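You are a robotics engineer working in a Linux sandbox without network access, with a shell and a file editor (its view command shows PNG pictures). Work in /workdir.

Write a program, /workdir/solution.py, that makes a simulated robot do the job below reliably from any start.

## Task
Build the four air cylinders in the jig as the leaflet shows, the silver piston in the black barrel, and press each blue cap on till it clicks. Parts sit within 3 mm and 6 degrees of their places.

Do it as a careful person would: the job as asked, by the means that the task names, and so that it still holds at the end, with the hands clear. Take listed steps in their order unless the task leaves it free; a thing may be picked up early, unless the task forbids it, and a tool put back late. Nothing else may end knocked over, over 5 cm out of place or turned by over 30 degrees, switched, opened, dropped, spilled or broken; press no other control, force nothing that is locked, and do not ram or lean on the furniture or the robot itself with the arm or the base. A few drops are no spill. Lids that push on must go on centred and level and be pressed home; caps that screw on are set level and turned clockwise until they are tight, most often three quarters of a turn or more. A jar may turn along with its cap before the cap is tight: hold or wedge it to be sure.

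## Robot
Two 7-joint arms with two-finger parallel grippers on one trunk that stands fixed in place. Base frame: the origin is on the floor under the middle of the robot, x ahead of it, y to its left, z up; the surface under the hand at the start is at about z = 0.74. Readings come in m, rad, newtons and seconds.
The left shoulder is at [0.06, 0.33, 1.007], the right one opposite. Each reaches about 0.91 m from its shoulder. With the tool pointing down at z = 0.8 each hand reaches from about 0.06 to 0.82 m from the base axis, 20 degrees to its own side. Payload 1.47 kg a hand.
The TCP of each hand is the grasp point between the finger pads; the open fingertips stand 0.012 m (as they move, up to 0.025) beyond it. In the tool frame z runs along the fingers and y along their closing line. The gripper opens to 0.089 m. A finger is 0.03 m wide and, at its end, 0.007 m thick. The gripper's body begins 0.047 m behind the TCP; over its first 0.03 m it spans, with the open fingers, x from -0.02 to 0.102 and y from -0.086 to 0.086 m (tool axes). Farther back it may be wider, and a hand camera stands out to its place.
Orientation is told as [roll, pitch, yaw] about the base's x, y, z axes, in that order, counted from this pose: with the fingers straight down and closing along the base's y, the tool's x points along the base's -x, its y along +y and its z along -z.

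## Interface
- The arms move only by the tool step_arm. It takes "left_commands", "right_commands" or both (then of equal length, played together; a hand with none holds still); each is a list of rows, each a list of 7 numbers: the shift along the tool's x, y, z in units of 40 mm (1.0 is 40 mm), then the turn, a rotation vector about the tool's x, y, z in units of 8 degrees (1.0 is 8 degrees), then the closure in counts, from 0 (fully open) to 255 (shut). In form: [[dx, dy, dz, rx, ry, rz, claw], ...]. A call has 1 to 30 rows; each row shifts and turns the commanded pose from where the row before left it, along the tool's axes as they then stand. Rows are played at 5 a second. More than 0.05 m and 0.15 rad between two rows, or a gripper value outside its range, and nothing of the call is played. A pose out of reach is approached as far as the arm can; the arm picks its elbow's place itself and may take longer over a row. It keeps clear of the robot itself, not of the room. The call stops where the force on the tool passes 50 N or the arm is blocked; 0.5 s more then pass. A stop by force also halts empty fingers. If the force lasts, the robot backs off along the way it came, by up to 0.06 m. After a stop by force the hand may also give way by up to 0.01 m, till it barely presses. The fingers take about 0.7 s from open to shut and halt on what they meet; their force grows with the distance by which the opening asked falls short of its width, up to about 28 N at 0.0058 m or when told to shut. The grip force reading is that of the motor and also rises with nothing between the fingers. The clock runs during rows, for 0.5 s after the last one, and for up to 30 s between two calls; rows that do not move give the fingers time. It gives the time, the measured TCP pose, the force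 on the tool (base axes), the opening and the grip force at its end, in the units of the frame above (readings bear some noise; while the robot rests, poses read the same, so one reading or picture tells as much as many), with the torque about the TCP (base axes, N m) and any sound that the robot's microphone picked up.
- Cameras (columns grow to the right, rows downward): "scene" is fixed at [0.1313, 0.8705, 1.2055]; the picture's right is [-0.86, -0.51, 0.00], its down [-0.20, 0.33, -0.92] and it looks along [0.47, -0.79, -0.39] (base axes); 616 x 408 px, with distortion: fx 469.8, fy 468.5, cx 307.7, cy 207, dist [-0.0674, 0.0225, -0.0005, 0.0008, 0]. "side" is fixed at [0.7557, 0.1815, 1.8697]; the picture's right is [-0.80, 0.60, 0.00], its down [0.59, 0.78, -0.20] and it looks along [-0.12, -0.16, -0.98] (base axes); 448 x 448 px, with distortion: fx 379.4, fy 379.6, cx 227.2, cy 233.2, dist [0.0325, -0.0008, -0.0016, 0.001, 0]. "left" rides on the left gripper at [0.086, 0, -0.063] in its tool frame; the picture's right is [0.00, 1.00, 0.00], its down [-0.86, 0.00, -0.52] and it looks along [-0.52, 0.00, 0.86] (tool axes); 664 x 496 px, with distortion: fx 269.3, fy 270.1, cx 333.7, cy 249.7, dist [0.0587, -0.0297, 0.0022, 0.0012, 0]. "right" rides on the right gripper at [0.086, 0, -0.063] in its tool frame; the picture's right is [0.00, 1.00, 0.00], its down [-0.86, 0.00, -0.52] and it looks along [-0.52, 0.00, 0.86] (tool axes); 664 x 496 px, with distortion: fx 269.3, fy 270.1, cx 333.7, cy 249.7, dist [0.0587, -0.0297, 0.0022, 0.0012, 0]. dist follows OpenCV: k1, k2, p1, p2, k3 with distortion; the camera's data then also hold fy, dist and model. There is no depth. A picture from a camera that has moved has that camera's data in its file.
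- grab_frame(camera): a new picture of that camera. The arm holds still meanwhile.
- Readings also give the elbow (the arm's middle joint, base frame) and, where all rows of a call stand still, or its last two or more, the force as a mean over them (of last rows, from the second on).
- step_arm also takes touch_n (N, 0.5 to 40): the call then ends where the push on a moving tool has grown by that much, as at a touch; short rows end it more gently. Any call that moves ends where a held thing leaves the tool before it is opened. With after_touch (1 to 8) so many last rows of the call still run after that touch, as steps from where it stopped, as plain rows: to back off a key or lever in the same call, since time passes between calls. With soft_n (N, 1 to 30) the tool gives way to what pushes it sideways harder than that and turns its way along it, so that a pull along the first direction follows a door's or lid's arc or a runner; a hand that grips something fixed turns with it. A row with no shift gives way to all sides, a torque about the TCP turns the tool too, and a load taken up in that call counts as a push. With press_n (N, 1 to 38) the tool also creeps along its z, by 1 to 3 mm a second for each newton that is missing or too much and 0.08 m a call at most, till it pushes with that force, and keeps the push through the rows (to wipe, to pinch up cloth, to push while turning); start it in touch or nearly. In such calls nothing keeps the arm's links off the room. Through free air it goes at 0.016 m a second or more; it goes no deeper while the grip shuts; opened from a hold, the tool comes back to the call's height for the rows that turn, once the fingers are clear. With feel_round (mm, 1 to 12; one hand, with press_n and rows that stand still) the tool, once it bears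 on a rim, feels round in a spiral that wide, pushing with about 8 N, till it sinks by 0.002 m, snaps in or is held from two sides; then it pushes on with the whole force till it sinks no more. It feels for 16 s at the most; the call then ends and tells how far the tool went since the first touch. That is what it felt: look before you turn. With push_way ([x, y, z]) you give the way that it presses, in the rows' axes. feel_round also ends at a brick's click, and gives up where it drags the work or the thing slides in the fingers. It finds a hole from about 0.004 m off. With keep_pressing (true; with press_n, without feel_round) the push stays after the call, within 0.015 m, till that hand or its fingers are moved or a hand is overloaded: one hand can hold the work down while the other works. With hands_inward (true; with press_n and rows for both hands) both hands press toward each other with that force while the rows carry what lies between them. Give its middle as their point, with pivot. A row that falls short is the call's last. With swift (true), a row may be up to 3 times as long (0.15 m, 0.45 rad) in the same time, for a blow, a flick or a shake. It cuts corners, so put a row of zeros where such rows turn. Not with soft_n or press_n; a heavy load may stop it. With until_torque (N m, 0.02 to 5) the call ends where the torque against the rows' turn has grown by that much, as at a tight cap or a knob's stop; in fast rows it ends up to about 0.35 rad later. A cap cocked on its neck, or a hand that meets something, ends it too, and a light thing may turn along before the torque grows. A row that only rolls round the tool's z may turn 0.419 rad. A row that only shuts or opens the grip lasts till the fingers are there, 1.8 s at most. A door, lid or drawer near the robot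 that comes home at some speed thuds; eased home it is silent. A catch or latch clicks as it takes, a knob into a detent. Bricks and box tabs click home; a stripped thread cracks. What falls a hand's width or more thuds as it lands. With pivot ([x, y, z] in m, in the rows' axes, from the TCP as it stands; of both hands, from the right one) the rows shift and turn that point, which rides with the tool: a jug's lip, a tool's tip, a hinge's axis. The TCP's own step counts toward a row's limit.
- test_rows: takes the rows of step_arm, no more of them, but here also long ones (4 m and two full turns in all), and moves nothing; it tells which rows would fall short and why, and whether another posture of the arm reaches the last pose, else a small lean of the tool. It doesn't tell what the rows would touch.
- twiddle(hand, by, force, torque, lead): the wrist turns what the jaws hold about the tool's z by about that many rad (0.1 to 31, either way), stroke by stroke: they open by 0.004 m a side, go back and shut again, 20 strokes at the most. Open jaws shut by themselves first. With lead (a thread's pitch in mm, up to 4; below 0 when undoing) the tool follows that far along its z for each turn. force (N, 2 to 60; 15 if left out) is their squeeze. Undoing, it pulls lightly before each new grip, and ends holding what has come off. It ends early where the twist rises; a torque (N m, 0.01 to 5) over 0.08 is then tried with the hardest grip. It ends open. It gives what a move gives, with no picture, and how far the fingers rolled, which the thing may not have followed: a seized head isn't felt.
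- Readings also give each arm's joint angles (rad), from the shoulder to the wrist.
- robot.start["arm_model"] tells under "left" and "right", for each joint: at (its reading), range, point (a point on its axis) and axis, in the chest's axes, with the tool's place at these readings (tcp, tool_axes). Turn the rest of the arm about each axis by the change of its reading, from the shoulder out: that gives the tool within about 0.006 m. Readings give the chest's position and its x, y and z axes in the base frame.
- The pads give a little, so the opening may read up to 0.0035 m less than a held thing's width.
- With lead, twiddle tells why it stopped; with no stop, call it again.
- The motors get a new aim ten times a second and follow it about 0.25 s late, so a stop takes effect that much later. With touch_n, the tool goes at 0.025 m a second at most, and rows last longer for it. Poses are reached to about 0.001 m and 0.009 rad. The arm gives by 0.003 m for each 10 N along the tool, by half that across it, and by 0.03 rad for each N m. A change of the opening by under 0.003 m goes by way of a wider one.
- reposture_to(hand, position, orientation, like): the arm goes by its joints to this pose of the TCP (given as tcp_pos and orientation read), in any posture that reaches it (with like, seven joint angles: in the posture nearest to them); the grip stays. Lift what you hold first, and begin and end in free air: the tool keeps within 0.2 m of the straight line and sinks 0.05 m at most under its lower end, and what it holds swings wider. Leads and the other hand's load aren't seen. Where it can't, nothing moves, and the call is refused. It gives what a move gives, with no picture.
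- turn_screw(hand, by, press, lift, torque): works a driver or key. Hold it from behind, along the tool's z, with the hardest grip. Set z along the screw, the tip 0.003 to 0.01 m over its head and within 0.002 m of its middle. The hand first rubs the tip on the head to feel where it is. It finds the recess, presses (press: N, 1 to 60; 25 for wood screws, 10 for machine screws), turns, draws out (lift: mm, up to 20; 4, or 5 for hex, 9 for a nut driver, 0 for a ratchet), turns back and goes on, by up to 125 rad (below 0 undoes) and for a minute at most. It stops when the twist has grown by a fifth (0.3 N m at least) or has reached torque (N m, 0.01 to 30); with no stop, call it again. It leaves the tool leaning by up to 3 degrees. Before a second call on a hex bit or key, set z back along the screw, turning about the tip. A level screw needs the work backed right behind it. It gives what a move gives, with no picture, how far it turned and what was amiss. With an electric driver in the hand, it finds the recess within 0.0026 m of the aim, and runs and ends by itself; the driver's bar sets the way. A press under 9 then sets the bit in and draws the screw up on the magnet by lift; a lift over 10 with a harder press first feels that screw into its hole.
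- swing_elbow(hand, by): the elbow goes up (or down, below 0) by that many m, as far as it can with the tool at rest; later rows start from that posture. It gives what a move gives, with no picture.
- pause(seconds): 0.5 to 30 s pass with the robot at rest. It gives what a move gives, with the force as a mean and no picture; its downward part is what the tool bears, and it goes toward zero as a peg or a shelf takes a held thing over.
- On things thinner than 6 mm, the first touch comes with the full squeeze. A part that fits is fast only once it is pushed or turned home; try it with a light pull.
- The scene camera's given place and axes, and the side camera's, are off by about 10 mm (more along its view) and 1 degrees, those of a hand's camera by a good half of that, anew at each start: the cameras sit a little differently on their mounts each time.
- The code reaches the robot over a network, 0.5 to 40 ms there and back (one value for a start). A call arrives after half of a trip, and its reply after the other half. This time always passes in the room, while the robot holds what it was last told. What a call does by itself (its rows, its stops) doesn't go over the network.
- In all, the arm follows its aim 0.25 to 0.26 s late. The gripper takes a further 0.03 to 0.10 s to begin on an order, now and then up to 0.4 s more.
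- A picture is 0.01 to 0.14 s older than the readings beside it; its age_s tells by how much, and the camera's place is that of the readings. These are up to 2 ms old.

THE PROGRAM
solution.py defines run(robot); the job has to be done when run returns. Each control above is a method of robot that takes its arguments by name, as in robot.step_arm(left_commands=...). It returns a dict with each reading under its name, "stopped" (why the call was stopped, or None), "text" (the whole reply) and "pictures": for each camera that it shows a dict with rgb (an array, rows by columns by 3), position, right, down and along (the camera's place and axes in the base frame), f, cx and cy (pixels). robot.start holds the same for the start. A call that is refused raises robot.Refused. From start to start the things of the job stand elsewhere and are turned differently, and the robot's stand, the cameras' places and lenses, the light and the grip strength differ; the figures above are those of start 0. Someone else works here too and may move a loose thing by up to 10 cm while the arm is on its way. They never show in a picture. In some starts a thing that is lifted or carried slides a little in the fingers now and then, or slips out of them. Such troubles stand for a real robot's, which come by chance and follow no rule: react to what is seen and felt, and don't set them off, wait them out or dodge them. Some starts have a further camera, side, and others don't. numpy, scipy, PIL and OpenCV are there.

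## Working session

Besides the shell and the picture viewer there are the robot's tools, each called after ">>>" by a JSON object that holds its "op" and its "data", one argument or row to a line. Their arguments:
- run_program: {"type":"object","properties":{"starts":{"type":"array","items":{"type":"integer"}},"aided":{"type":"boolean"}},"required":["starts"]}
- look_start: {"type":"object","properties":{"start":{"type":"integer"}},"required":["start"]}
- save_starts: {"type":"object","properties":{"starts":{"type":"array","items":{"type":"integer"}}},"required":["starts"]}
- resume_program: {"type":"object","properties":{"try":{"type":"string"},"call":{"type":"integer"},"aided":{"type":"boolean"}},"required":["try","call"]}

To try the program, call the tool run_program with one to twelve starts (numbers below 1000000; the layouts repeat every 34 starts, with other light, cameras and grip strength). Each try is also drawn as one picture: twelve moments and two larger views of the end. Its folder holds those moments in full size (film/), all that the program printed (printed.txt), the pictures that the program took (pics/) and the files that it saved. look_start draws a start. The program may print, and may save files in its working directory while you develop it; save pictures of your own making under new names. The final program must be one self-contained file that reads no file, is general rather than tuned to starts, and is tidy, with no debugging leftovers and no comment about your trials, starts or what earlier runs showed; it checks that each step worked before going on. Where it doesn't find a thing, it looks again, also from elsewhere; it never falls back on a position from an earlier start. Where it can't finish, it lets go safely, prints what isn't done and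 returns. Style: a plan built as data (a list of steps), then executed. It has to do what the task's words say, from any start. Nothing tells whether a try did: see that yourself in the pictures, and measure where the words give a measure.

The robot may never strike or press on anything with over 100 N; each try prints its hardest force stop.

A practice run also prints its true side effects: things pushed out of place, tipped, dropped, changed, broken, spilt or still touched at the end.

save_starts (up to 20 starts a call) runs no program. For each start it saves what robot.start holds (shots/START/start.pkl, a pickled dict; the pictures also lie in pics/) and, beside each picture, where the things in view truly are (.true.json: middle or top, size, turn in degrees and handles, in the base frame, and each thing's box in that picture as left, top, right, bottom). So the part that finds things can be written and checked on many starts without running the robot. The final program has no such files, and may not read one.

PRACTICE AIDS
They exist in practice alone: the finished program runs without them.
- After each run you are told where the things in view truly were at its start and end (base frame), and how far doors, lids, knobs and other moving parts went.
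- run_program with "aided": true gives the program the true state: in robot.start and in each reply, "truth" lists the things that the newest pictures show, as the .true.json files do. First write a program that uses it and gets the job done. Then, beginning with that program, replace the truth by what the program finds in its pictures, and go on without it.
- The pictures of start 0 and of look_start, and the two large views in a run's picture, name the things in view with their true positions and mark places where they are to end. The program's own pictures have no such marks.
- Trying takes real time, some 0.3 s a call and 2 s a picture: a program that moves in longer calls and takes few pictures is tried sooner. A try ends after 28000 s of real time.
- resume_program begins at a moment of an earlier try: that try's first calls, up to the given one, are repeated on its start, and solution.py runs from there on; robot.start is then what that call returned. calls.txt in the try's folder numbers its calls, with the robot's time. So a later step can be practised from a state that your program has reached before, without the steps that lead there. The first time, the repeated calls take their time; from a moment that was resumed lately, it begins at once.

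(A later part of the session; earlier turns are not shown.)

```bash
cd /workdir && ls src dev runs | head -80 && wc -l src/*.py && cat src/00_head.py src/10_view.py
```

```text
dev:
base.py
build.sh
cal.pkl
e1.py
e2.py
e3.py
e4.py
ed.py
jigfit.py
jigs.pkl
lib.py
rec.py
show.py
sm.py
snd.py
t1.py
t2.py
t3.py
t4.py
t5.py
t6.py
t7.py
t8.py
t9.py
tail.py
tail_collect.py
truth.py
v0.py

runs:
003_start0
004_start0
005_start0
006_start1
006_start12
006_start16
006_start21
007_start0
007_start1
007_start12
008_start2
008_start21
008_start26
008_start27
008_start3
008_start31
008_start4
008_start5
008_start6
008_start7

src:
00_head.py
10_view.py
20_jig.py
25_leaflet.py
30_parts.py
40_bench.py
50_arm.py
60_grasp.py
65_motion.py
70_builder.py
90_run.py
  102 src/00_head.py
  162 src/10_view.py
  110 src/20_jig.py
   51 src/25_leaflet.py
  219 src/30_parts.py
   94 src/40_bench.py
  133 src/50_arm.py
   76 src/60_grasp.py
   95 src/65_motion.py
  204 src/70_builder.py
   11 src/90_run.py
 1257 total
"""Builds four air cylinders in the jig: barrels, then pistons, springs and caps.

The hand cameras are calibrated on the jig, parts are found by their outlines, and every part is
looked at before it is gripped, in the fingers, and again in its place.
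"""
from dataclasses import dataclass, replace

import cv2
import numpy as np
from scipy.optimize import least_squares
from scipy.spatial.transform import Rotation

TABLE = 0.74
TRAY_FLOOR, TRAY_RIM, TRAY_HALF = 0.004, 0.012, 0.1135
CLEAR_HEIGHT = TABLE + 0.076
UP = np.array([0.0, 0.0, 1.0])
TOOL_DOWN = np.diag([-1.0, 1.0, -1.0])
CAMERA_POS = np.array([0.0862, 0.0, -0.0628])
CAMERA_ROT = Rotation.from_rotvec([-0.4257, -0.4262, 1.528]).as_matrix()
MAX_OPENING = 0.0889
UPPER_ARM, FOREARM, WRIST_OFFSET, HAND_LENGTH = 0.2977, 0.3512, 0.076, 0.2468

# The jig, in its own frame: origin on the table under the middle of the row of pockets.
POCKET_Y = (0.099, 0.033, -0.033, -0.099)
POCKET_RADIUS = 0.0206
JIG_FLOOR, JIG_TOP = 0.012, 0.021
JIG_BASE = (-0.052, 0.0395, -0.1395, 0.1395)
JIG_PLATE = (-0.032, 0.032, -0.132, 0.132)


class Trouble(Exception):
    """A move or a check did not come out as it should."""


# ---------------------------------------------------------------- geometry

def unit(v):
    return v / (np.linalg.norm(v, axis=-1, keepdims=True) + 1e-12)


def turn(rotvec):
    return Rotation.from_rotvec(rotvec).as_matrix()


def rotvec(rot):
    return Rotation.from_matrix(rot).as_rotvec()


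def heading(angle):
    return np.array([np.cos(angle), np.sin(angle), 0.0])


def axes_along(axis):
    """Axes whose third is the given one and whose second is level."""
    return turn(UP * np.arctan2(axis[1], axis[0])) @ turn([0.0, np.arccos(np.clip(axis[2], -1, 1)), 0.0])


def ring(count):
    angles = (np.arange(count) + 0.5) * 2 * np.pi / count
    return np.stack([np.cos(angles), np.sin(angles), 0 * angles], -1)


def at_height(point, z):
    return np.array([point[0], point[1], z])


def raised(point, z):
    return at_height(point, max(point[2], z))


def flat_distance(a, b):
    return np.linalg.norm((np.asarray(a) - b)[..., :2], axis=-1)


def box_distance(gaps):
    """The signed distance from a box, given the gaps to its faces along each axis."""
    return np.linalg.norm(np.maximum(gaps, 0), axis=-1) + np.minimum(gaps.max(-1), 0)


def rectangle(bounds, z, spacing):
    """Points and tangents along the sides of a level rectangle."""
    x0, x1, y0, y1 = bounds
    corners = np.array([[x0, y0, z], [x1, y0, z], [x1, y1, z], [x0, y1, z], [x0, y0, z]])
    points, tangents = [], []
    for a, b in zip(corners, corners[1:]):
        for share in np.linspace(0, 1, int(np.linalg.norm(b - a) / spacing) + 2)[1:-1]:
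            points.append(a + share * (b - a))
            tangents.append(unit(b - a))
    return np.array(points), np.array(tangents)


def tool_rot(yaw, tilt=0.0):
    """Tool axes with a level closing line; a positive tilt raises the camera's side."""
    return turn(UP * yaw) @ turn([0.0, tilt, 0.0]) @ TOOL_DOWN


def tip_reach(opening):
    """How far the fingertips stand beyond the TCP; they swing on a 55 mm link."""
    spread = 0.0355 - (MAX_OPENING - opening) / 2
    return min(np.sqrt(0.055 ** 2 - spread ** 2) - 0.0298, 0.0248)


# ---------------------------------------------------------------- pictures

def sample(image, uv, mode=cv2.INTER_LINEAR):
    """The image's values at a two-dimensional array of pixel positions."""
    return cv2.remap(image, uv.astype(np.float32), None, mode)


def edge_field(rgb):
    """Edge direction as (cos, sin) of the doubled angle; faint edges count nearly in full."""
    level = np.log(rgb + 25)
    gx = cv2.Sobel(level, cv2.CV_32F, 1, 0, scale=1 / 8)
    gy = cv2.Sobel(level, cv2.CV_32F, 0, 1, scale=1 / 8)
    xx, xy, yy = (gx * gx).sum(2), (gx * gy).sum(2), (gy * gy).sum(2)
    strength = xx + yy
    floor = 0.025 ** 2 + 6 * np.median(strength) + 0.3 * cv2.GaussianBlur(strength, (0, 0), 1.5)
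    return np.stack([xx - yy, 2 * xy], -1) / (strength + floor)[..., None]


def ripple_field(rgb):
    """Near 1 on fine bright and dark lines, such as a spring's coils, and near 0 elsewhere."""
    level = np.log(rgb.mean(2) + 25)
    patch = cv2.getStructuringElement(cv2.MORPH_ELLIPSE, (5, 5))
    ripple = (cv2.morphologyEx(level, cv2.MORPH_CLOSE, patch) - cv2.morphologyEx(level, cv2.MORPH_OPEN, patch)) ** 2
    return cv2.GaussianBlur(ripple / (ripple + 0.1 ** 2), (0, 0), 1)


class Mount:
    """Where a hand camera sits on its tool: a shift and a turn away from the nominal place."""

    def __init__(self):
        self.set(np.zeros(6))

    def set(self, error):
        self.error = error
        self.pos = CAMERA_POS + error[:3]
        self.rot = turn(error[3:]) @ CAMERA_ROT


class View:
    """A hand camera's picture, with the tool pose and the opening that it was taken at."""

    def __init__(self, picture, mount, tool_pos, tool_axes, opening):
        self.lens, self.mount = picture, mount
        self.tool_pos, self.tool_axes = tool_pos, tool_axes
        self.rgb = cv2.GaussianBlur(picture["rgb"].astype(np.float32), (0, 0), 0.6)
        self.clear = self._clear_of_fingers(opening)
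        self.edges = {0: edge_field(self.rgb)}
        self.texture = ripple_field(self.rgb)

    @property
    def eye(self):
        return self.tool_pos + self.tool_axes @ self.mount.pos

    def project(self, points):
        """Pixel positions; points far outside the field of view get one outside the picture."""
        q = (points - self.eye) @ (self.tool_axes @ self.mount.rot)
        depth = np.maximum(q[..., 2], 1e-4)
        x, y = q[..., 0] / depth, q[..., 1] / depth
        k1, k2, p1, p2, k3 = self.lens["dist"]
        r2 = x * x + y * y
        held = np.minimum(r2, 2.8)
        scale = 1 + held * (k1 + held * (k2 + held * k3))
        near = held / np.maximum(r2, 1e-12)
        u = x * scale + near * (2 * p1 * x * y + p2 * (r2 + 2 * x * x))
        v = y * scale + near * (p1 * (r2 + 2 * y * y) + 2 * p2 * x * y)
        uv = np.stack([self.lens["f"] * u + self.lens["cx"], self.lens["fy"] * v + self.lens["cy"]], -1)
        return np.clip(uv, -20000, 20000)

    def shows(self, uv):
        """Which pixel positions are inside the picture and not covered by the fingers."""
        rows, columns = self.clear.shape
        return self.clear[np.clip(uv[..., 1], 0, rows - 1).astype(int),
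                          np.clip(uv[..., 0], 0, columns - 1).astype(int)] > 0

    def trace(self, points, tangents):
        """Pixel positions of points on an outline, and the outline's normals there."""
        uv = self.project(points)
        along = unit(self.project(points + 1e-4 * tangents) - uv)
        return uv, np.stack([along[..., 1], -along[..., 0]], -1)

    def agreement(self, points, tangents, blur=0):
        """For each outline point: how well an edge follows it (-1 to 1), and whether it shows."""
        if blur not in self.edges:
            self.edges[blur] = cv2.GaussianBlur(self.edges[0], (0, 0), blur)
        uv, normal = self.trace(points, tangents)
        field = sample(self.edges[blur], uv.reshape(-1, uv.shape[-2], 2)).reshape(*uv.shape[:-1], -1)
        nx, ny = normal[..., 0], normal[..., 1]
        return field[..., 0] * (nx * nx - ny * ny) + field[..., 1] * 2 * nx * ny, self.shows(uv)

    def nearest_edges(self, points, tangents, reach):
        """Searches across an outline for edges; gives which were found, where, and the normals."""
        uv, normal = self.trace(points, tangents)
        steps = np.arange(-reach - 0.5, reach + 0.51, 0.25)
        profile = sample(self.rgb, uv[:, None] + normal[:, None] * steps[:, None], cv2.INTER_CUBIC)
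        slope = np.linalg.norm(profile[:, 4:] - profile[:, :-4], axis=2)
        steps, index = steps[2:-2], np.arange(len(uv))
        best = (slope * np.exp(-0.5 * (steps / reach) ** 2)).argmax(1)
        for _ in range(3):
            best = np.clip(best, 1, len(steps) - 2)
            here = slope[index, best]
            best = best + (slope[index, best + 1] > here) - 1 * (slope[index, best - 1] > here)
        found = (best > 0) & (best < len(steps) - 1) & self.shows(uv)
        best = np.clip(best, 1, len(steps) - 2)
        before, peak, after = (slope[index, best + k] for k in (-1, 0, 1))
        offset = steps[best] + 0.25 * np.clip(0.5 * (before - after) / (before - 2 * peak + after - 1e-6), -1, 1)
        return found & (peak > 4), uv + normal * offset[:, None], normal

    def _clear_of_fingers(self, opening):
        clear = np.zeros(self.rgb.shape[:2], np.uint8)
        clear[4:-4, 4:-4] = 1
        tip, inner = tip_reach(opening), opening / 2
        sections = [(tip + 0.001, 0.0165, inner - 0.001, inner + 0.008),
                    (tip - 0.036, 0.0165, inner - 0.001, inner + 0.013),
                    (tip - 0.052, 0.019, inner - 0.001, inner + 0.022),
                    (-0.07, 0.02, inner / 3, 0.06 + inner / 3)]
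        for side in (-1, 1):
            for pair in zip(sections, sections[1:]):
                corners = np.array([[x, side * y, z] for z, half, *across in pair
                                    for x in (-half, half) for y in across])
                uv = self.project(self.tool_pos + corners @ self.tool_axes.T)
                cv2.fillConvexPoly(clear, cv2.convexHull(uv.astype(np.int32)), 0)
        return clear


def lattice(*axes):
    """All combinations of the given values, one in each row."""
    return np.stack(np.meshgrid(*axes, indexing="ij"), -1).reshape(-1, len(axes))


def span(limit, step):
    count = int(round(limit / step))
    return np.arange(-count, count + 1) * step


def fit_edges(views, outline, values, spread, reaches):
    """Adjusts values until outline(view, values) lies on the edges of all views.

    outline gives points, tangents and which of them can be seen. spread is how far each value is
    expected to be off; reaches are the search widths in pixels, one for each round. Gives the
    values and the share of outline points that ended on an edge.
    """
    prior, spread, share = np.array(values, float), np.array(spread, float), 0.0
    values = prior
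    for reach in reaches:
        matches, expected = [], 0
        for view in views:
            points, tangents, seen = outline(view, values)
            found, uv, normal = view.nearest_edges(points, tangents, reach)
            expected += np.sum(seen & view.shows(uv))
            matches.append((view, found & seen, uv[found & seen], normal[found & seen]))

        def residuals(trial):
            gaps = [((view.project(outline(view, trial)[0][used]) - uv) * normal).sum(1)
                    for view, used, uv, normal in matches]
            return np.concatenate(gaps + [0.3 * (trial - prior) / spread])

        fit = least_squares(residuals, values, loss="cauchy", f_scale=reach / 4, x_scale=spread, max_nfev=6)
        values = fit.x
        share = np.sum(np.abs(fit.fun[:-len(prior)]) < 0.8) / max(expected, 1)
    return values, share
```

```bash
cd /workdir && cat src/20_jig.py src/25_leaflet.py
```

```text
# ---------------------------------------------------------------- the jig

class Jig:
    """The jig's place on the table, and the edges of it that the cameras are calibrated on."""

    def __init__(self, x=0.0, y=0.0, yaw=0.0):
        self.move_to(x, y, yaw)
        labels = [rectangle((-0.0494, -0.0346, y - 0.0109, y + 0.0109), JIG_FLOOR, 0.003) for y in POCKET_Y]
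        floors = [(ring(32) * POCKET_RADIUS + [0, y, JIG_FLOOR], np.cross(UP, ring(32))) for y in POCKET_Y]
        edges = labels + floors + [rectangle(JIG_PLATE, JIG_TOP, 0.006)]
        self.points, self.tangents = (np.vstack(column) for column in zip(*edges))

    def move_to(self, x, y, yaw):
        self.pos, self.yaw, self.rot = np.array([x, y, TABLE]), yaw, turn(UP * yaw)

    def to_base(self, points):
        return self.pos + np.asarray(points) @ self.rot.T

    def from_base(self, points):
        return (points - self.pos) @ self.rot

    def pocket(self, index):
        """The middle of a pocket's floor."""
        return self.to_base([0.0, POCKET_Y[index], JIG_FLOOR])

    def surface(self):
        plate = lattice(np.linspace(*JIG_PLATE[:2], 9), np.linspace(*JIG_PLATE[2:], 45), [JIG_TOP])
        lugs = lattice(span(0.012, 0.006), np.outer([-1, 1], JIG_BASE[3] + np.arange(1, 5) * 0.005).ravel(), [0.009])
        return self.to_base(np.vstack([plate, lugs, rectangle(JIG_BASE, JIG_FLOOR, 0.004)[0]]))

    def outline(self, eye):
        sight = self.from_base(eye) - self.points
        at_top = self.points + sight * ((JIG_TOP - self.points[:, 2]) / sight[:, 2])[:, None]
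        off_middle = np.min([np.hypot(at_top[:, 0], at_top[:, 1] - y) for y in POCKET_Y], axis=0)
        over_plate = (np.abs(at_top[:, 0]) < JIG_PLATE[1] + 0.002) & (off_middle > POCKET_RADIUS - 0.002)
        seen = (self.points[:, 2] == JIG_TOP) | ~over_plate
        return self.to_base(self.points), self.tangents @ self.rot.T, seen


def search_outline(views, points, tangents, low, high):
    """How well a level outline's edges agree at its best place between two corners, and that x, y and yaw."""
    cell = 0.002
    half = int(np.linalg.norm(points, axis=1).max() / cell) + 1
    xs, ys = (np.arange(low[k] - half * cell, high[k] + half * cell, cell) for k in (0, 1))
    heights, level = np.unique(points[:, 2], return_inverse=True)
    layers = []
    for z in heights:
        grid = lattice(xs, ys, [TABLE + z]).reshape(len(xs), len(ys), 3)
        along, count = np.zeros((4, len(xs), len(ys))), 1e-6
        for view in views:
            for k in range(4):
                agree, shown = view.agreement(grid, heading(k * np.pi / 4))
                along[k] += agree * shown
            count = count + 2 * shown
        layers += [(along[0] - along[2]) / count, (along[1] - along[3]) / count]
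    layers = cv2.GaussianBlur(np.stack(layers, -1).astype(np.float32), (0, 0), 0.7)
    best = (-1.0, None)
    for yaw in span(np.pi / 4, 0.015):
        row, column, _ = (np.round(points @ turn(UP * yaw).T / cell).astype(int) + half).T
        angle = 2 * (np.arctan2(tangents[:, 1], tangents[:, 0]) + yaw)
        pattern = np.zeros((2 * half + 1, 2 * half + 1, layers.shape[2]), np.float32)
        pattern[row, column, 2 * level], pattern[row, column, 2 * level + 1] = np.cos(angle), np.sin(angle)
        _, score, _, (j, i) = cv2.minMaxLoc(cv2.matchTemplate(layers, pattern, cv2.TM_CCORR) / len(points))
        if score > best[0]:
            best = (score, (xs[i + half], ys[j + half], yaw))
    return best


def search_jig(view):
    """How well the jig's edges agree at its best place in one view, and the jig at that place."""
    jig = Jig()
    score, place = search_outline([view], jig.points, jig.tangents, (0.4, -0.44), (0.8, 0.44))
    jig.move_to(*place)
    return score, jig


def fit_jig(jig, views, reaches, mounts=()):
    """Fits the jig's place, and that of the given camera mounts, to the views."""
    def outline(view, values):
        jig.move_to(*values[:3])
        if view.mount in mounts:
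            first = 3 + 6 * mounts.index(view.mount)
            view.mount.set(values[first:first + 6])
        return jig.outline(view.eye)

    values = np.concatenate([jig.pos[:2], [jig.yaw]] + [mount.error for mount in mounts])
    spread = [0.02, 0.02, 0.1] + ([0.005] * 3 + [0.01] * 3) * len(mounts)
    values, share = fit_edges(views, outline, values, spread, reaches)
    for view in views:
        outline(view, values)
    return share


def calibrate(jig, views):
    """Finds a hand camera's mount, and the jig's exact place, from close views at several yaws."""
    mount = views[0].mount
    shifts = lattice(span(0.036, 0.003), span(0.036, 0.003), span(0.018, 0.003))
    terms, seen_off = [], []
    for view in views:
        points, tangents, seen = jig.outline(view.eye)
        agree, shown = view.agreement(points[seen][::2] + shifts[:, None], tangents[seen][::2], blur=2)
        seen_off.append(shifts[(agree * shown).sum(1).argmax()])
        terms.append(np.hstack([np.eye(3)[:, :2], -view.tool_axes]))
    terms, seen_off = np.vstack(terms), np.concatenate(seen_off)
    step = least_squares(lambda trial: terms @ trial - seen_off, np.zeros(5), loss="soft_l1", f_scale=0.002).x
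    jig.move_to(*(jig.pos[:2] + step[:2]), jig.yaw)
    mount.set(mount.error + np.r_[step[2:], 0, 0, 0])
    return fit_jig(jig, views, (6, 5, 4, 3, 2, 1.5), [mount])


class Leaflet:
    """The leaflet leans on its stand behind the jig; the hands have to keep off it."""
    WIDTH, LENGTH, FOOT, LEAN = 0.42, 0.297, 0.005, np.radians(60)

    def __init__(self, jig, views):
        """Finds it as a rectangle that is lighter inside than outside."""
        self.place = np.r_[jig.to_base([0.24, 0, 0])[:2], jig.yaw]
        for limits, step in (((0.1, 0.2, 0.3), 0.0125), ((0.02, 0.02, 0.06), 0.004), ((0.005, 0.005, 0.02), 0.0015)):
            trials = self.place + lattice(span(limits[0], step), span(limits[1], step), span(limits[2], 4 * step))
            inside, outside = (self._on_sheet(trials, self._border(margin)) for margin in (-step - 0.001, step + 0.001))
            contrast = np.zeros(len(trials))
            for view in views:
                on, off = view.project(inside), view.project(outside)
                gain = np.log((sample(view.rgb, on)[..., 0] + 10) / (sample(view.rgb, off)[..., 0] + 10))
                contrast += (np.clip(gain, -0.6, 0.6) * view.shows(on) * view.shows(off)).sum(1)
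            self.place = trials[contrast.argmax()]

    def surface(self):
        sheet = lattice(np.linspace(-0.003, self.LENGTH + 0.003, 25), np.linspace(-0.51, 0.51, 44) * self.WIDTH)
        return self._on_sheet(self.place[None], sheet)[0] - 0.004 * heading(self.place[2])

    def covers(self, point):
        back, left, _ = (point - self.place) @ turn(UP * self.place[2])
        return back > -0.003 and abs(left) < self.WIDTH / 2 + 0.003

    def _border(self, margin):
        return np.vstack([lattice([-margin], np.linspace(-0.48, 0.48, 14) * self.WIDTH),
                          lattice(np.linspace(0.03, 0.9, 7) * self.LENGTH, np.array([-1, 1]) * (self.WIDTH / 2 + margin))])

    def _on_sheet(self, places, sheet):
        """Points of the sheet (up it, to the left) in the base frame, for each of its places."""
        back, left, z = sheet[:, 0] * np.cos(self.LEAN), sheet[:, 1], TABLE + self.FOOT + sheet[:, 0] * np.sin(self.LEAN)
        x, y, yaw = places.T[..., None]
        return np.stack(np.broadcast_arrays(x + back * np.cos(yaw) - left * np.sin(yaw),
                                            y + back * np.sin(yaw) + left * np.cos(yaw), z), -1)


class Tray:
    """A square tray, found by its rim near a given place."""

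    def __init__(self, views, near):
        points, tangents = rectangle((-TRAY_HALF, TRAY_HALF) * 2, TRAY_RIM, 0.004)
        self.score, (x, y, yaw) = search_outline(best_views(views, near, 4), points, tangents, near - 0.2, near + 0.2)
        self.pos, self.rot = np.array([x, y, TABLE]), turn(UP * yaw)
        self.rim = self.pos + points @ self.rot.T
        print("tray", round(self.score, 2), self.pos.round(3), round(yaw, 2))  # DBG

    def covers(self, point):
        return np.abs((point - self.pos) @ self.rot)[:2].max() < TRAY_HALF
```

```bash
cd /workdir && cat src/30_parts.py src/40_bench.py
```

```text
# ---------------------------------------------------------------- the parts

@dataclass(frozen=True)
class Shape:
    """A turned part: stacked drums (radius, from, to) and further circles (radius, height) on them."""
    name: str
    drums: tuple
    circles: tuple = ()
    colours: tuple = ()
    usual_score: float = 1.0
    grip_width: float = 0.0
    grip_height: float = 0.0  # where the fingers hold it to move it about
    tip_height: float = 0.0  # where the fingertips end when it is gripped for the jig

    @property
    def radius(self):
        return max(self.drums)[0]

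    @property
    def height(self):
        return self.drums[-1][2]

    def outline(self, base, axis, eye):
        """Points and tangents of the part's edges, and which of them can be seen from the eye."""
        across = unit(np.cross(axis, eye - base))
        axes = np.array([np.cross(across, axis), across, axis])
        eye = axes @ (eye - base)
        points, tangents = [], []
        for radius, z in [(radius, z) for radius, *ends in self.drums for z in ends] + list(self.circles):
            points.append(ring(int(8 + 1400 * radius)) * radius + UP * z)
            tangents.append(np.cross(UP, points[-1]) / radius)
        for radius, low, high in self.drums:
            heights = np.linspace(low, high, int((high - low) / 0.003) + 2)[1:-1]
            for angle in np.arccos(radius / max(eye[0], radius)) * np.array([-1, 1]):
                points.append(radius * heading(angle) + UP * heights[:, None])
                tangents.append(np.tile(UP, (len(heights), 1)))
        points, tangents = np.vstack(points), np.vstack(tangents)
        return base + points @ axes, tangents @ axes, ~self.hides(points, eye)

    def hides(self, points, eye):
        """Which points the part hides from the eye, all in the part's own frame."""
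        sight = eye - points
        hidden = np.zeros(len(points), bool)
        closest = -(points[:, :2] * sight[:, :2]).sum(1) / ((sight[:, :2] ** 2).sum(1) + 1e-12)
        for radius, low, high in self.drums:
            ends = (np.array([[low + 1e-4], [high - 1e-4]]) - points[:, 2]) / (sight[:, 2] + 1e-12)
            enters, leaves = np.clip(np.sort(ends, axis=0), 0, 1)
            deepest = points + sight * np.clip(closest, enters, leaves)[:, None]
            hidden |= (leaves > enters) & (np.hypot(deepest[:, 0], deepest[:, 1]) < radius - 1e-4)
        return hidden

    def evidence(self, view, bases, axis, blur):
        """How much the view looks like this part at each of the places, and what share of it shows."""
        middle = bases.mean(0)
        points, tangents, seen = self.outline(middle, axis, view.eye)
        agree, shown = view.agreement(points[seen] + (bases - middle)[:, None], tangents[seen], blur)
        return (agree * shown).mean(1), shown.mean(1)


class Coil(Shape):
    """A spring has no clean outline: it is known by the ripple of its wire and its bright top turn."""

    def evidence(self, view, bases, axis, blur):
        middle = bases.mean(0)
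        wire = Shape("", ((self.radius - 0.001, 0.001, self.height - 0.001),),
                     tuple((self.radius - 0.001, z) for z in np.linspace(0, self.height, 5)[1:-1]))
        margin = max(0.002, 4.5 * np.linalg.norm(view.eye - middle) / view.lens["f"])
        halo = Shape("", ((self.radius + margin, -margin / 2, self.height + margin / 2),))
        inside = wire.outline(middle, axis, view.eye)[0]
        around = halo.outline(middle, axis, view.eye)[0]
        rim = cv2.convexHull(view.project(around).astype(np.float32))
        around = around[[cv2.pointPolygonTest(rim, uv, True) < 0.5 for uv in view.project(around).tolist()]]
        on, off = (view.project(points + (bases - middle)[:, None]) for points in (inside, around))
        shown, clear = view.shows(on), view.shows(off)
        clutter = (sample(view.texture, off) * clear).sum(1) / np.maximum(clear.sum(1), 1)
        ripple = ((sample(view.texture, on) - clutter[:, None]) * shown).mean(1)
        return ripple + (self.top_turn(view, bases, axis) if axis[2] > 0.7 else 0.3 * ripple), shown.mean(1)

    def top_turn(self, view, bases, axis):
        """How much brighter the top turn of the wire is than what lies to both sides of it."""
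        uv = [view.project((ring(24) * (self.radius - 0.0007 + off) + UP * (self.height - 0.0008)) @ axes_along(axis).T
                           + bases[:, None]) for off in (-0.002, 0.0, 0.002)]
        inner, wire, outer = (np.log(sample(view.rgb, pixels).mean(-1) + 25) for pixels in uv)
        return (np.clip(wire - (inner + outer) / 2, -0.3, 0.3) * view.shows(uv[1])).mean(1)


BARREL = Shape("barrel", ((0.01985, 0.0, 0.0346),), ((0.0157, 0.0349),), ("red", "silver", "black"),
               usual_score=0.64, grip_width=0.0397, grip_height=0.024, tip_height=0.015)
PISTON = Shape("piston", ((0.01425, 0.0, 0.0056), (0.0048, 0.0056, 0.0465)), (), ("black",),
               usual_score=0.64, grip_width=0.0096, grip_height=0.031, tip_height=0.0335)
SLIM_PISTON = replace(PISTON, drums=((0.0111, 0.0, 0.0056), PISTON.drums[1]), colours=("silver",), usual_score=0.52)
SPRING = Coil("spring", ((0.0082, 0.0, 0.019),), (), ("silver", "black"),
              usual_score=0.62, grip_width=0.0165, grip_height=0.011, tip_height=0.009)
CAP = Shape("cap", ((0.0146, 0.0, 0.0041), (0.0199, 0.0041, 0.0125)), ((0.00535, 0.0125),), ("blue",),
            usual_score=0.72, grip_width=0.0398, grip_height=0.0083, tip_height=0.005)
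SHAPES = (BARREL, PISTON, SLIM_PISTON, SPRING, CAP)
ROD = Shape("rod", ((0.0048, 0.032, 0.0465),), usual_score=0.55)


@dataclass(eq=False)
class Part:
    """A part as it was seen: the middle of its foot, its axis, and how well it matched."""
    shape: Shape
    base: np.ndarray
    axis: np.ndarray
    score: float = 0.0
    colour: str = ""
    inspected: bool = False
    rgb = np.zeros(3)  # DBG

    def __str__(self):
        return f"{self.colour} {self.shape.name}"

    def at(self, height):
        return self.base + height * self.axis

    @property
    def middle(self):
        return self.at(self.shape.height / 2)

    @property
    def lean(self):
        return np.arccos(np.clip(self.axis[2], -1, 1))

    @property
    def rot(self):
        return axes_along(self.axis)

    def surface(self):
        points = [radius * ring(int(4 + 1000 * radius)) + UP * z for radius, low, high in self.shape.drums
                  for z in np.linspace(low, high + 0.001, int((high - low) / 0.012) + 2)]
        return self.base + np.vstack(points) @ self.rot.T


def best_views(views, point, count=5):
    showing = [view for view in views if view.shows(view.project(point + 0.012 * ring(6))).any()]
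    return sorted(showing, key=lambda view: np.linalg.norm(view.eye - point))[:count]


def best_match(views, part, shifts, blur=0):
    """The part, moved by that one of the shifts which suits the views best."""
    total, weight, full = np.zeros(len(shifts)), np.zeros(len(shifts)), 1e-6
    for view in views:
        nearness = 1 / np.linalg.norm(view.eye - part.base) ** 2
        agree, shown = part.shape.evidence(view, part.base + shifts, part.axis, blur)
        total, weight, full = total + nearness * agree, weight + nearness * shown, max(full, nearness * shown.max())
    scores = total / np.maximum(weight, 0.8 * full)
    return replace(part, base=part.base + shifts[scores.argmax()], score=float(scores.max()) / part.shape.usual_score)


def colour_of(views, part):
    """Red, blue, black or silver, judged against what lies around; views from straight above glare."""
    own, around = [], []
    on_part = np.array([part.at(share * part.shape.height) for share in np.linspace(0.4, 0.9, 8)])
    if part.shape in (BARREL, CAP):
        on_part = part.at(0.7 * part.shape.height) + 0.013 * ring(12) @ part.rot.T
    for view in [view for view in views if unit(view.eye - part.middle)[2] < 0.95] or views:
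        uv, beside = view.project(on_part), view.project(at_height(part.middle, TABLE) + 0.045 * ring(24))
        if view.shows(uv).sum() > 3 and view.shows(beside).any():
            own.append(np.percentile(sample(view.rgb, uv[None])[0, view.shows(uv)], 40, axis=0) + 3)
            around.append(np.median(sample(view.rgb, beside[None])[0, view.shows(beside)]) + 3)
    if not own:
        return ""
    red, green, blue = np.percentile(np.array(own) / np.array(around)[:, None], 35, axis=0)
    part.rgb = np.array([red, green, blue])  # DBG
    if red > 1.7 * green:
        return "red"
    if blue > 1.4 * red and blue > 0.97 * green and blue > 0.7:
        return "blue"
    return "black" if green < 0.47 else "silver"


def coils_on(view, piston):
    """How plainly a spring's turns cross the rod of a piston that stands in its barrel."""
    toward = unit(at_height(view.eye - piston.base, 0))
    across = np.cross(UP, toward)
    patch = lattice([0.0075], span(0.002, 0.0005), np.arange(0.016, 0.024, 0.0005)) @ np.array([toward, across, UP])
    return view.agreement(piston.base + patch, across)[0].mean()


def drift(before, now, part):
    """By how many pixels a held part has moved between two views."""
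    mask, reach = np.zeros_like(now.clear), 12
    for radius, *ends in part.shape.drums:
        rims = part.base + np.vstack([radius * ring(24) + UP * z for z in ends]) @ part.rot.T
        cv2.fillConvexPoly(mask, cv2.convexHull(now.project(rims).round().astype(np.int32)), 1)
    mask = cv2.dilate(mask, np.ones((3, 3))) & cv2.erode(now.clear, np.ones((3, 3)))
    padded = np.pad(now.edges[0], ((reach, reach), (0, 0), (0, 0)))
    scores = cv2.matchTemplate(padded, before.edges[0] * mask[..., None], cv2.TM_CCORR)
    return abs(int(scores.argmax()) - reach)


def likely_places(views, shape, low, high):
    """Places between two corners where a standing part's most telling circle shows."""
    cell = 0.0015
    xs, ys = np.arange(low[0] - 0.025, high[0] + 0.025, cell), np.arange(low[1] - 0.025, high[1] + 0.025, cell)
    radius, _, z = max(shape.drums)
    grid = lattice(xs, ys, [TABLE + 0.002 + (z / 2 if shape is SPRING else z)]).reshape(len(xs), len(ys), 3)
    total, weight = 0.0, 6.0
    for view in views:
        uv = view.project(grid).astype(np.float32)
        nearness = view.shows(uv) / ((grid - view.eye) ** 2).sum(-1)
        total = total + nearness[..., None] * (sample(view.texture, uv)[..., None] if shape is SPRING
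                                               else edge_field(sample(view.rgb, uv)))
        weight = weight + nearness
    field = (total / weight[..., None]).astype(np.float32)
    dx, dy = np.meshgrid(span(0.024, cell), span(0.024, cell))
    away, angle = np.hypot(dx, dy), 2 * np.arctan2(dy, dx)
    band = np.exp(-0.5 * ((away - radius) / 0.001) ** 2)
    if shape is SPRING:
        core, halo = away < radius, np.abs(away - 2 * radius) < 0.003
        kernels = [core / core.sum() - halo / halo.sum()]
    else:
        kernels = [band * np.cos(angle) / band.sum(), band * np.sin(angle) / band.sum()]
    response = sum(cv2.filter2D(field[..., k], -1, kernel) for k, kernel in enumerate(kernels))
    peaks = (response == cv2.dilate(response, np.ones((9, 9)))) & (response > 0.06)
    return [at_height(place, TABLE) for place in grid[peaks][np.argsort(-response[peaks])]]


# ---------------------------------------------------------------- the bench

class Bench:
    """All that is known to stand on the table."""

    def __init__(self, jig, views):
        self.jig, self.leaflet = jig, Leaflet(jig, views)
        trays = [Tray(views, jig.to_base([0.0, 0.36 * side, 0.0])) for side in (-1, 1)]
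        self.trays = [tray for tray in trays if tray.score > 0.3]
        self.fixtures = np.vstack([jig.surface(), self.leaflet.surface()] + [tray.rim for tray in self.trays])
        self.corners = (jig.pos - [0.28, 0.58, 0], jig.pos + [0.36, 0.58, 0])
        self.loose = []
        self.built = [[] for _ in POCKET_Y]

    def obstacles(self, near, without=None):
        parts = [part for part in sum(self.built, self.loose) if part is not without]
        points = np.vstack([self.fixtures] + [part.surface() for part in parts])
        return points[flat_distance(points, near) < 0.25]

    def open_ground(self, shape, place):
        """Not on the leaflet or the jig, whose screw heads pass for springs."""
        x, y, _ = self.jig.from_base(place)
        return not (self.leaflet.covers(place) or (JIG_BASE[0] < x < JIG_BASE[1] and abs(y) < JIG_BASE[3])
                    or (shape is SPRING and abs(x) < 0.012 and abs(y) < JIG_BASE[3] + 0.018))

    def floor(self, place):
        return TABLE + TRAY_FLOOR * any(tray.covers(place) for tray in self.trays)

    def resting(self, shape, place, axis=UP):
        """A part with its middle over the place and its lowest point on the ground."""
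        part = Part(shape, place - axis * shape.height / 2, axis)
        lowest = min(z * axis[2] - radius * np.sin(part.lean) for radius, *ends in shape.drums for z in ends)
        return replace(part, base=at_height(part.base, self.floor(place) - lowest))

    def fit(self, views, part, within):
        """The best fit of a part that is known but for a level shift."""
        views = best_views(views, part.middle)
        rough = best_match(views, part, lattice(span(within, 0.001), span(within, 0.001), [0]), blur=1.5)
        part = best_match(views, rough, lattice(span(0.0015, 0.0003), span(0.0015, 0.0003), [0]))
        part.colour = colour_of(views, part)
        return part

    def fit_lean(self, views, part):
        """The part as it leans on a rim, if that suits the views clearly better than upright."""
        best = part
        for limit, step, blur in ((0.4, 0.1, 1.5), (0.075, 0.025, 0)):
            axes = unit(best.axis + lattice(span(limit, step), span(limit, step), [0]))
            shifts = lattice(span(limit, step), span(limit, step), [0]) * 0.015
            best = max((best_match(views, self.resting(part.shape, best.middle, axis), shifts, blur) for axis in axes),
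                       key=lambda fit: fit.score)
        print("  lean", part, round(part.score, 2), round(best.score, 2), best.axis.round(2))  # DBG
        return replace(best, colour=part.colour) if best.lean > 0.08 and best.score > part.score + 0.08 else part

    def touches_fixture(self, part):
        return flat_distance(self.fixtures, part.middle).min() < part.shape.radius + 0.002

    def is_vacant(self, part):
        return all(flat_distance(part.middle, other.middle) > part.shape.radius + other.shape.radius - 0.002
                   for other in self.loose)

    def take_stock(self, views, low, high, count, least=0.55):
        """Adds the standing parts that the views show between two corners."""
        found = []
        for shape in SHAPES:
            guesses = [self.resting(shape, place) for place in likely_places(views, shape, low, high) 
                       if self.open_ground(shape, place)]
            found += [self.fit(views, guess, 0.004) for guess in list(filter(self.is_vacant, guesses))[:count]]
        for part in sorted(found, key=lambda fit: (fit.shape is SPRING, -fit.score)):
            if part.score > least and part.colour in part.shape.colours and self.is_vacant(part):
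                self.loose.append(part)
                print("found", part, part.base.round(4), round(part.score, 2), part.rgb.round(2))  # DBG

    def forget_missing(self, views, near):
        """Drops the parts near a place that the views no longer show."""
        for part in [part for part in self.loose if flat_distance(part.middle, near) < 0.15]:
            if best_views(views, part.middle) and self.fit(views, part, 0.002).score < 0.45:
                print("forgot", part, part.base.round(4))  # DBG
                self.loose.remove(part)

    def inspect(self, views, near):
        """Finds out whether parts that touch a fixture near the place lean on it."""
        for index, part in enumerate(self.loose):
            if flat_distance(part.middle, near) < 0.1 and part.lean < 0.6 and self.touches_fixture(part):
                upright = self.fit(views, self.resting(part.shape, part.middle), 0.004)
                self.loose[index] = replace(self.fit_lean(views, upright), colour=part.colour, inspected=True)

    def free_spots(self):
        """Places in front of the jig that both hands reach, the roomiest first."""
        spots = lattice(self.jig.pos[0] + np.arange(-0.2, -0.09, 0.02), span(0.12, 0.02), [TABLE])
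        room = np.array([flat_distance(self.obstacles(spot), spot).min(initial=0.08) for spot in spots])
        order = np.argsort(0.1 * np.abs(spots[:, 1]) - room)
        return [at_height(spots[k], self.floor(spots[k])) for k in order if room[k] > 0.03]
```

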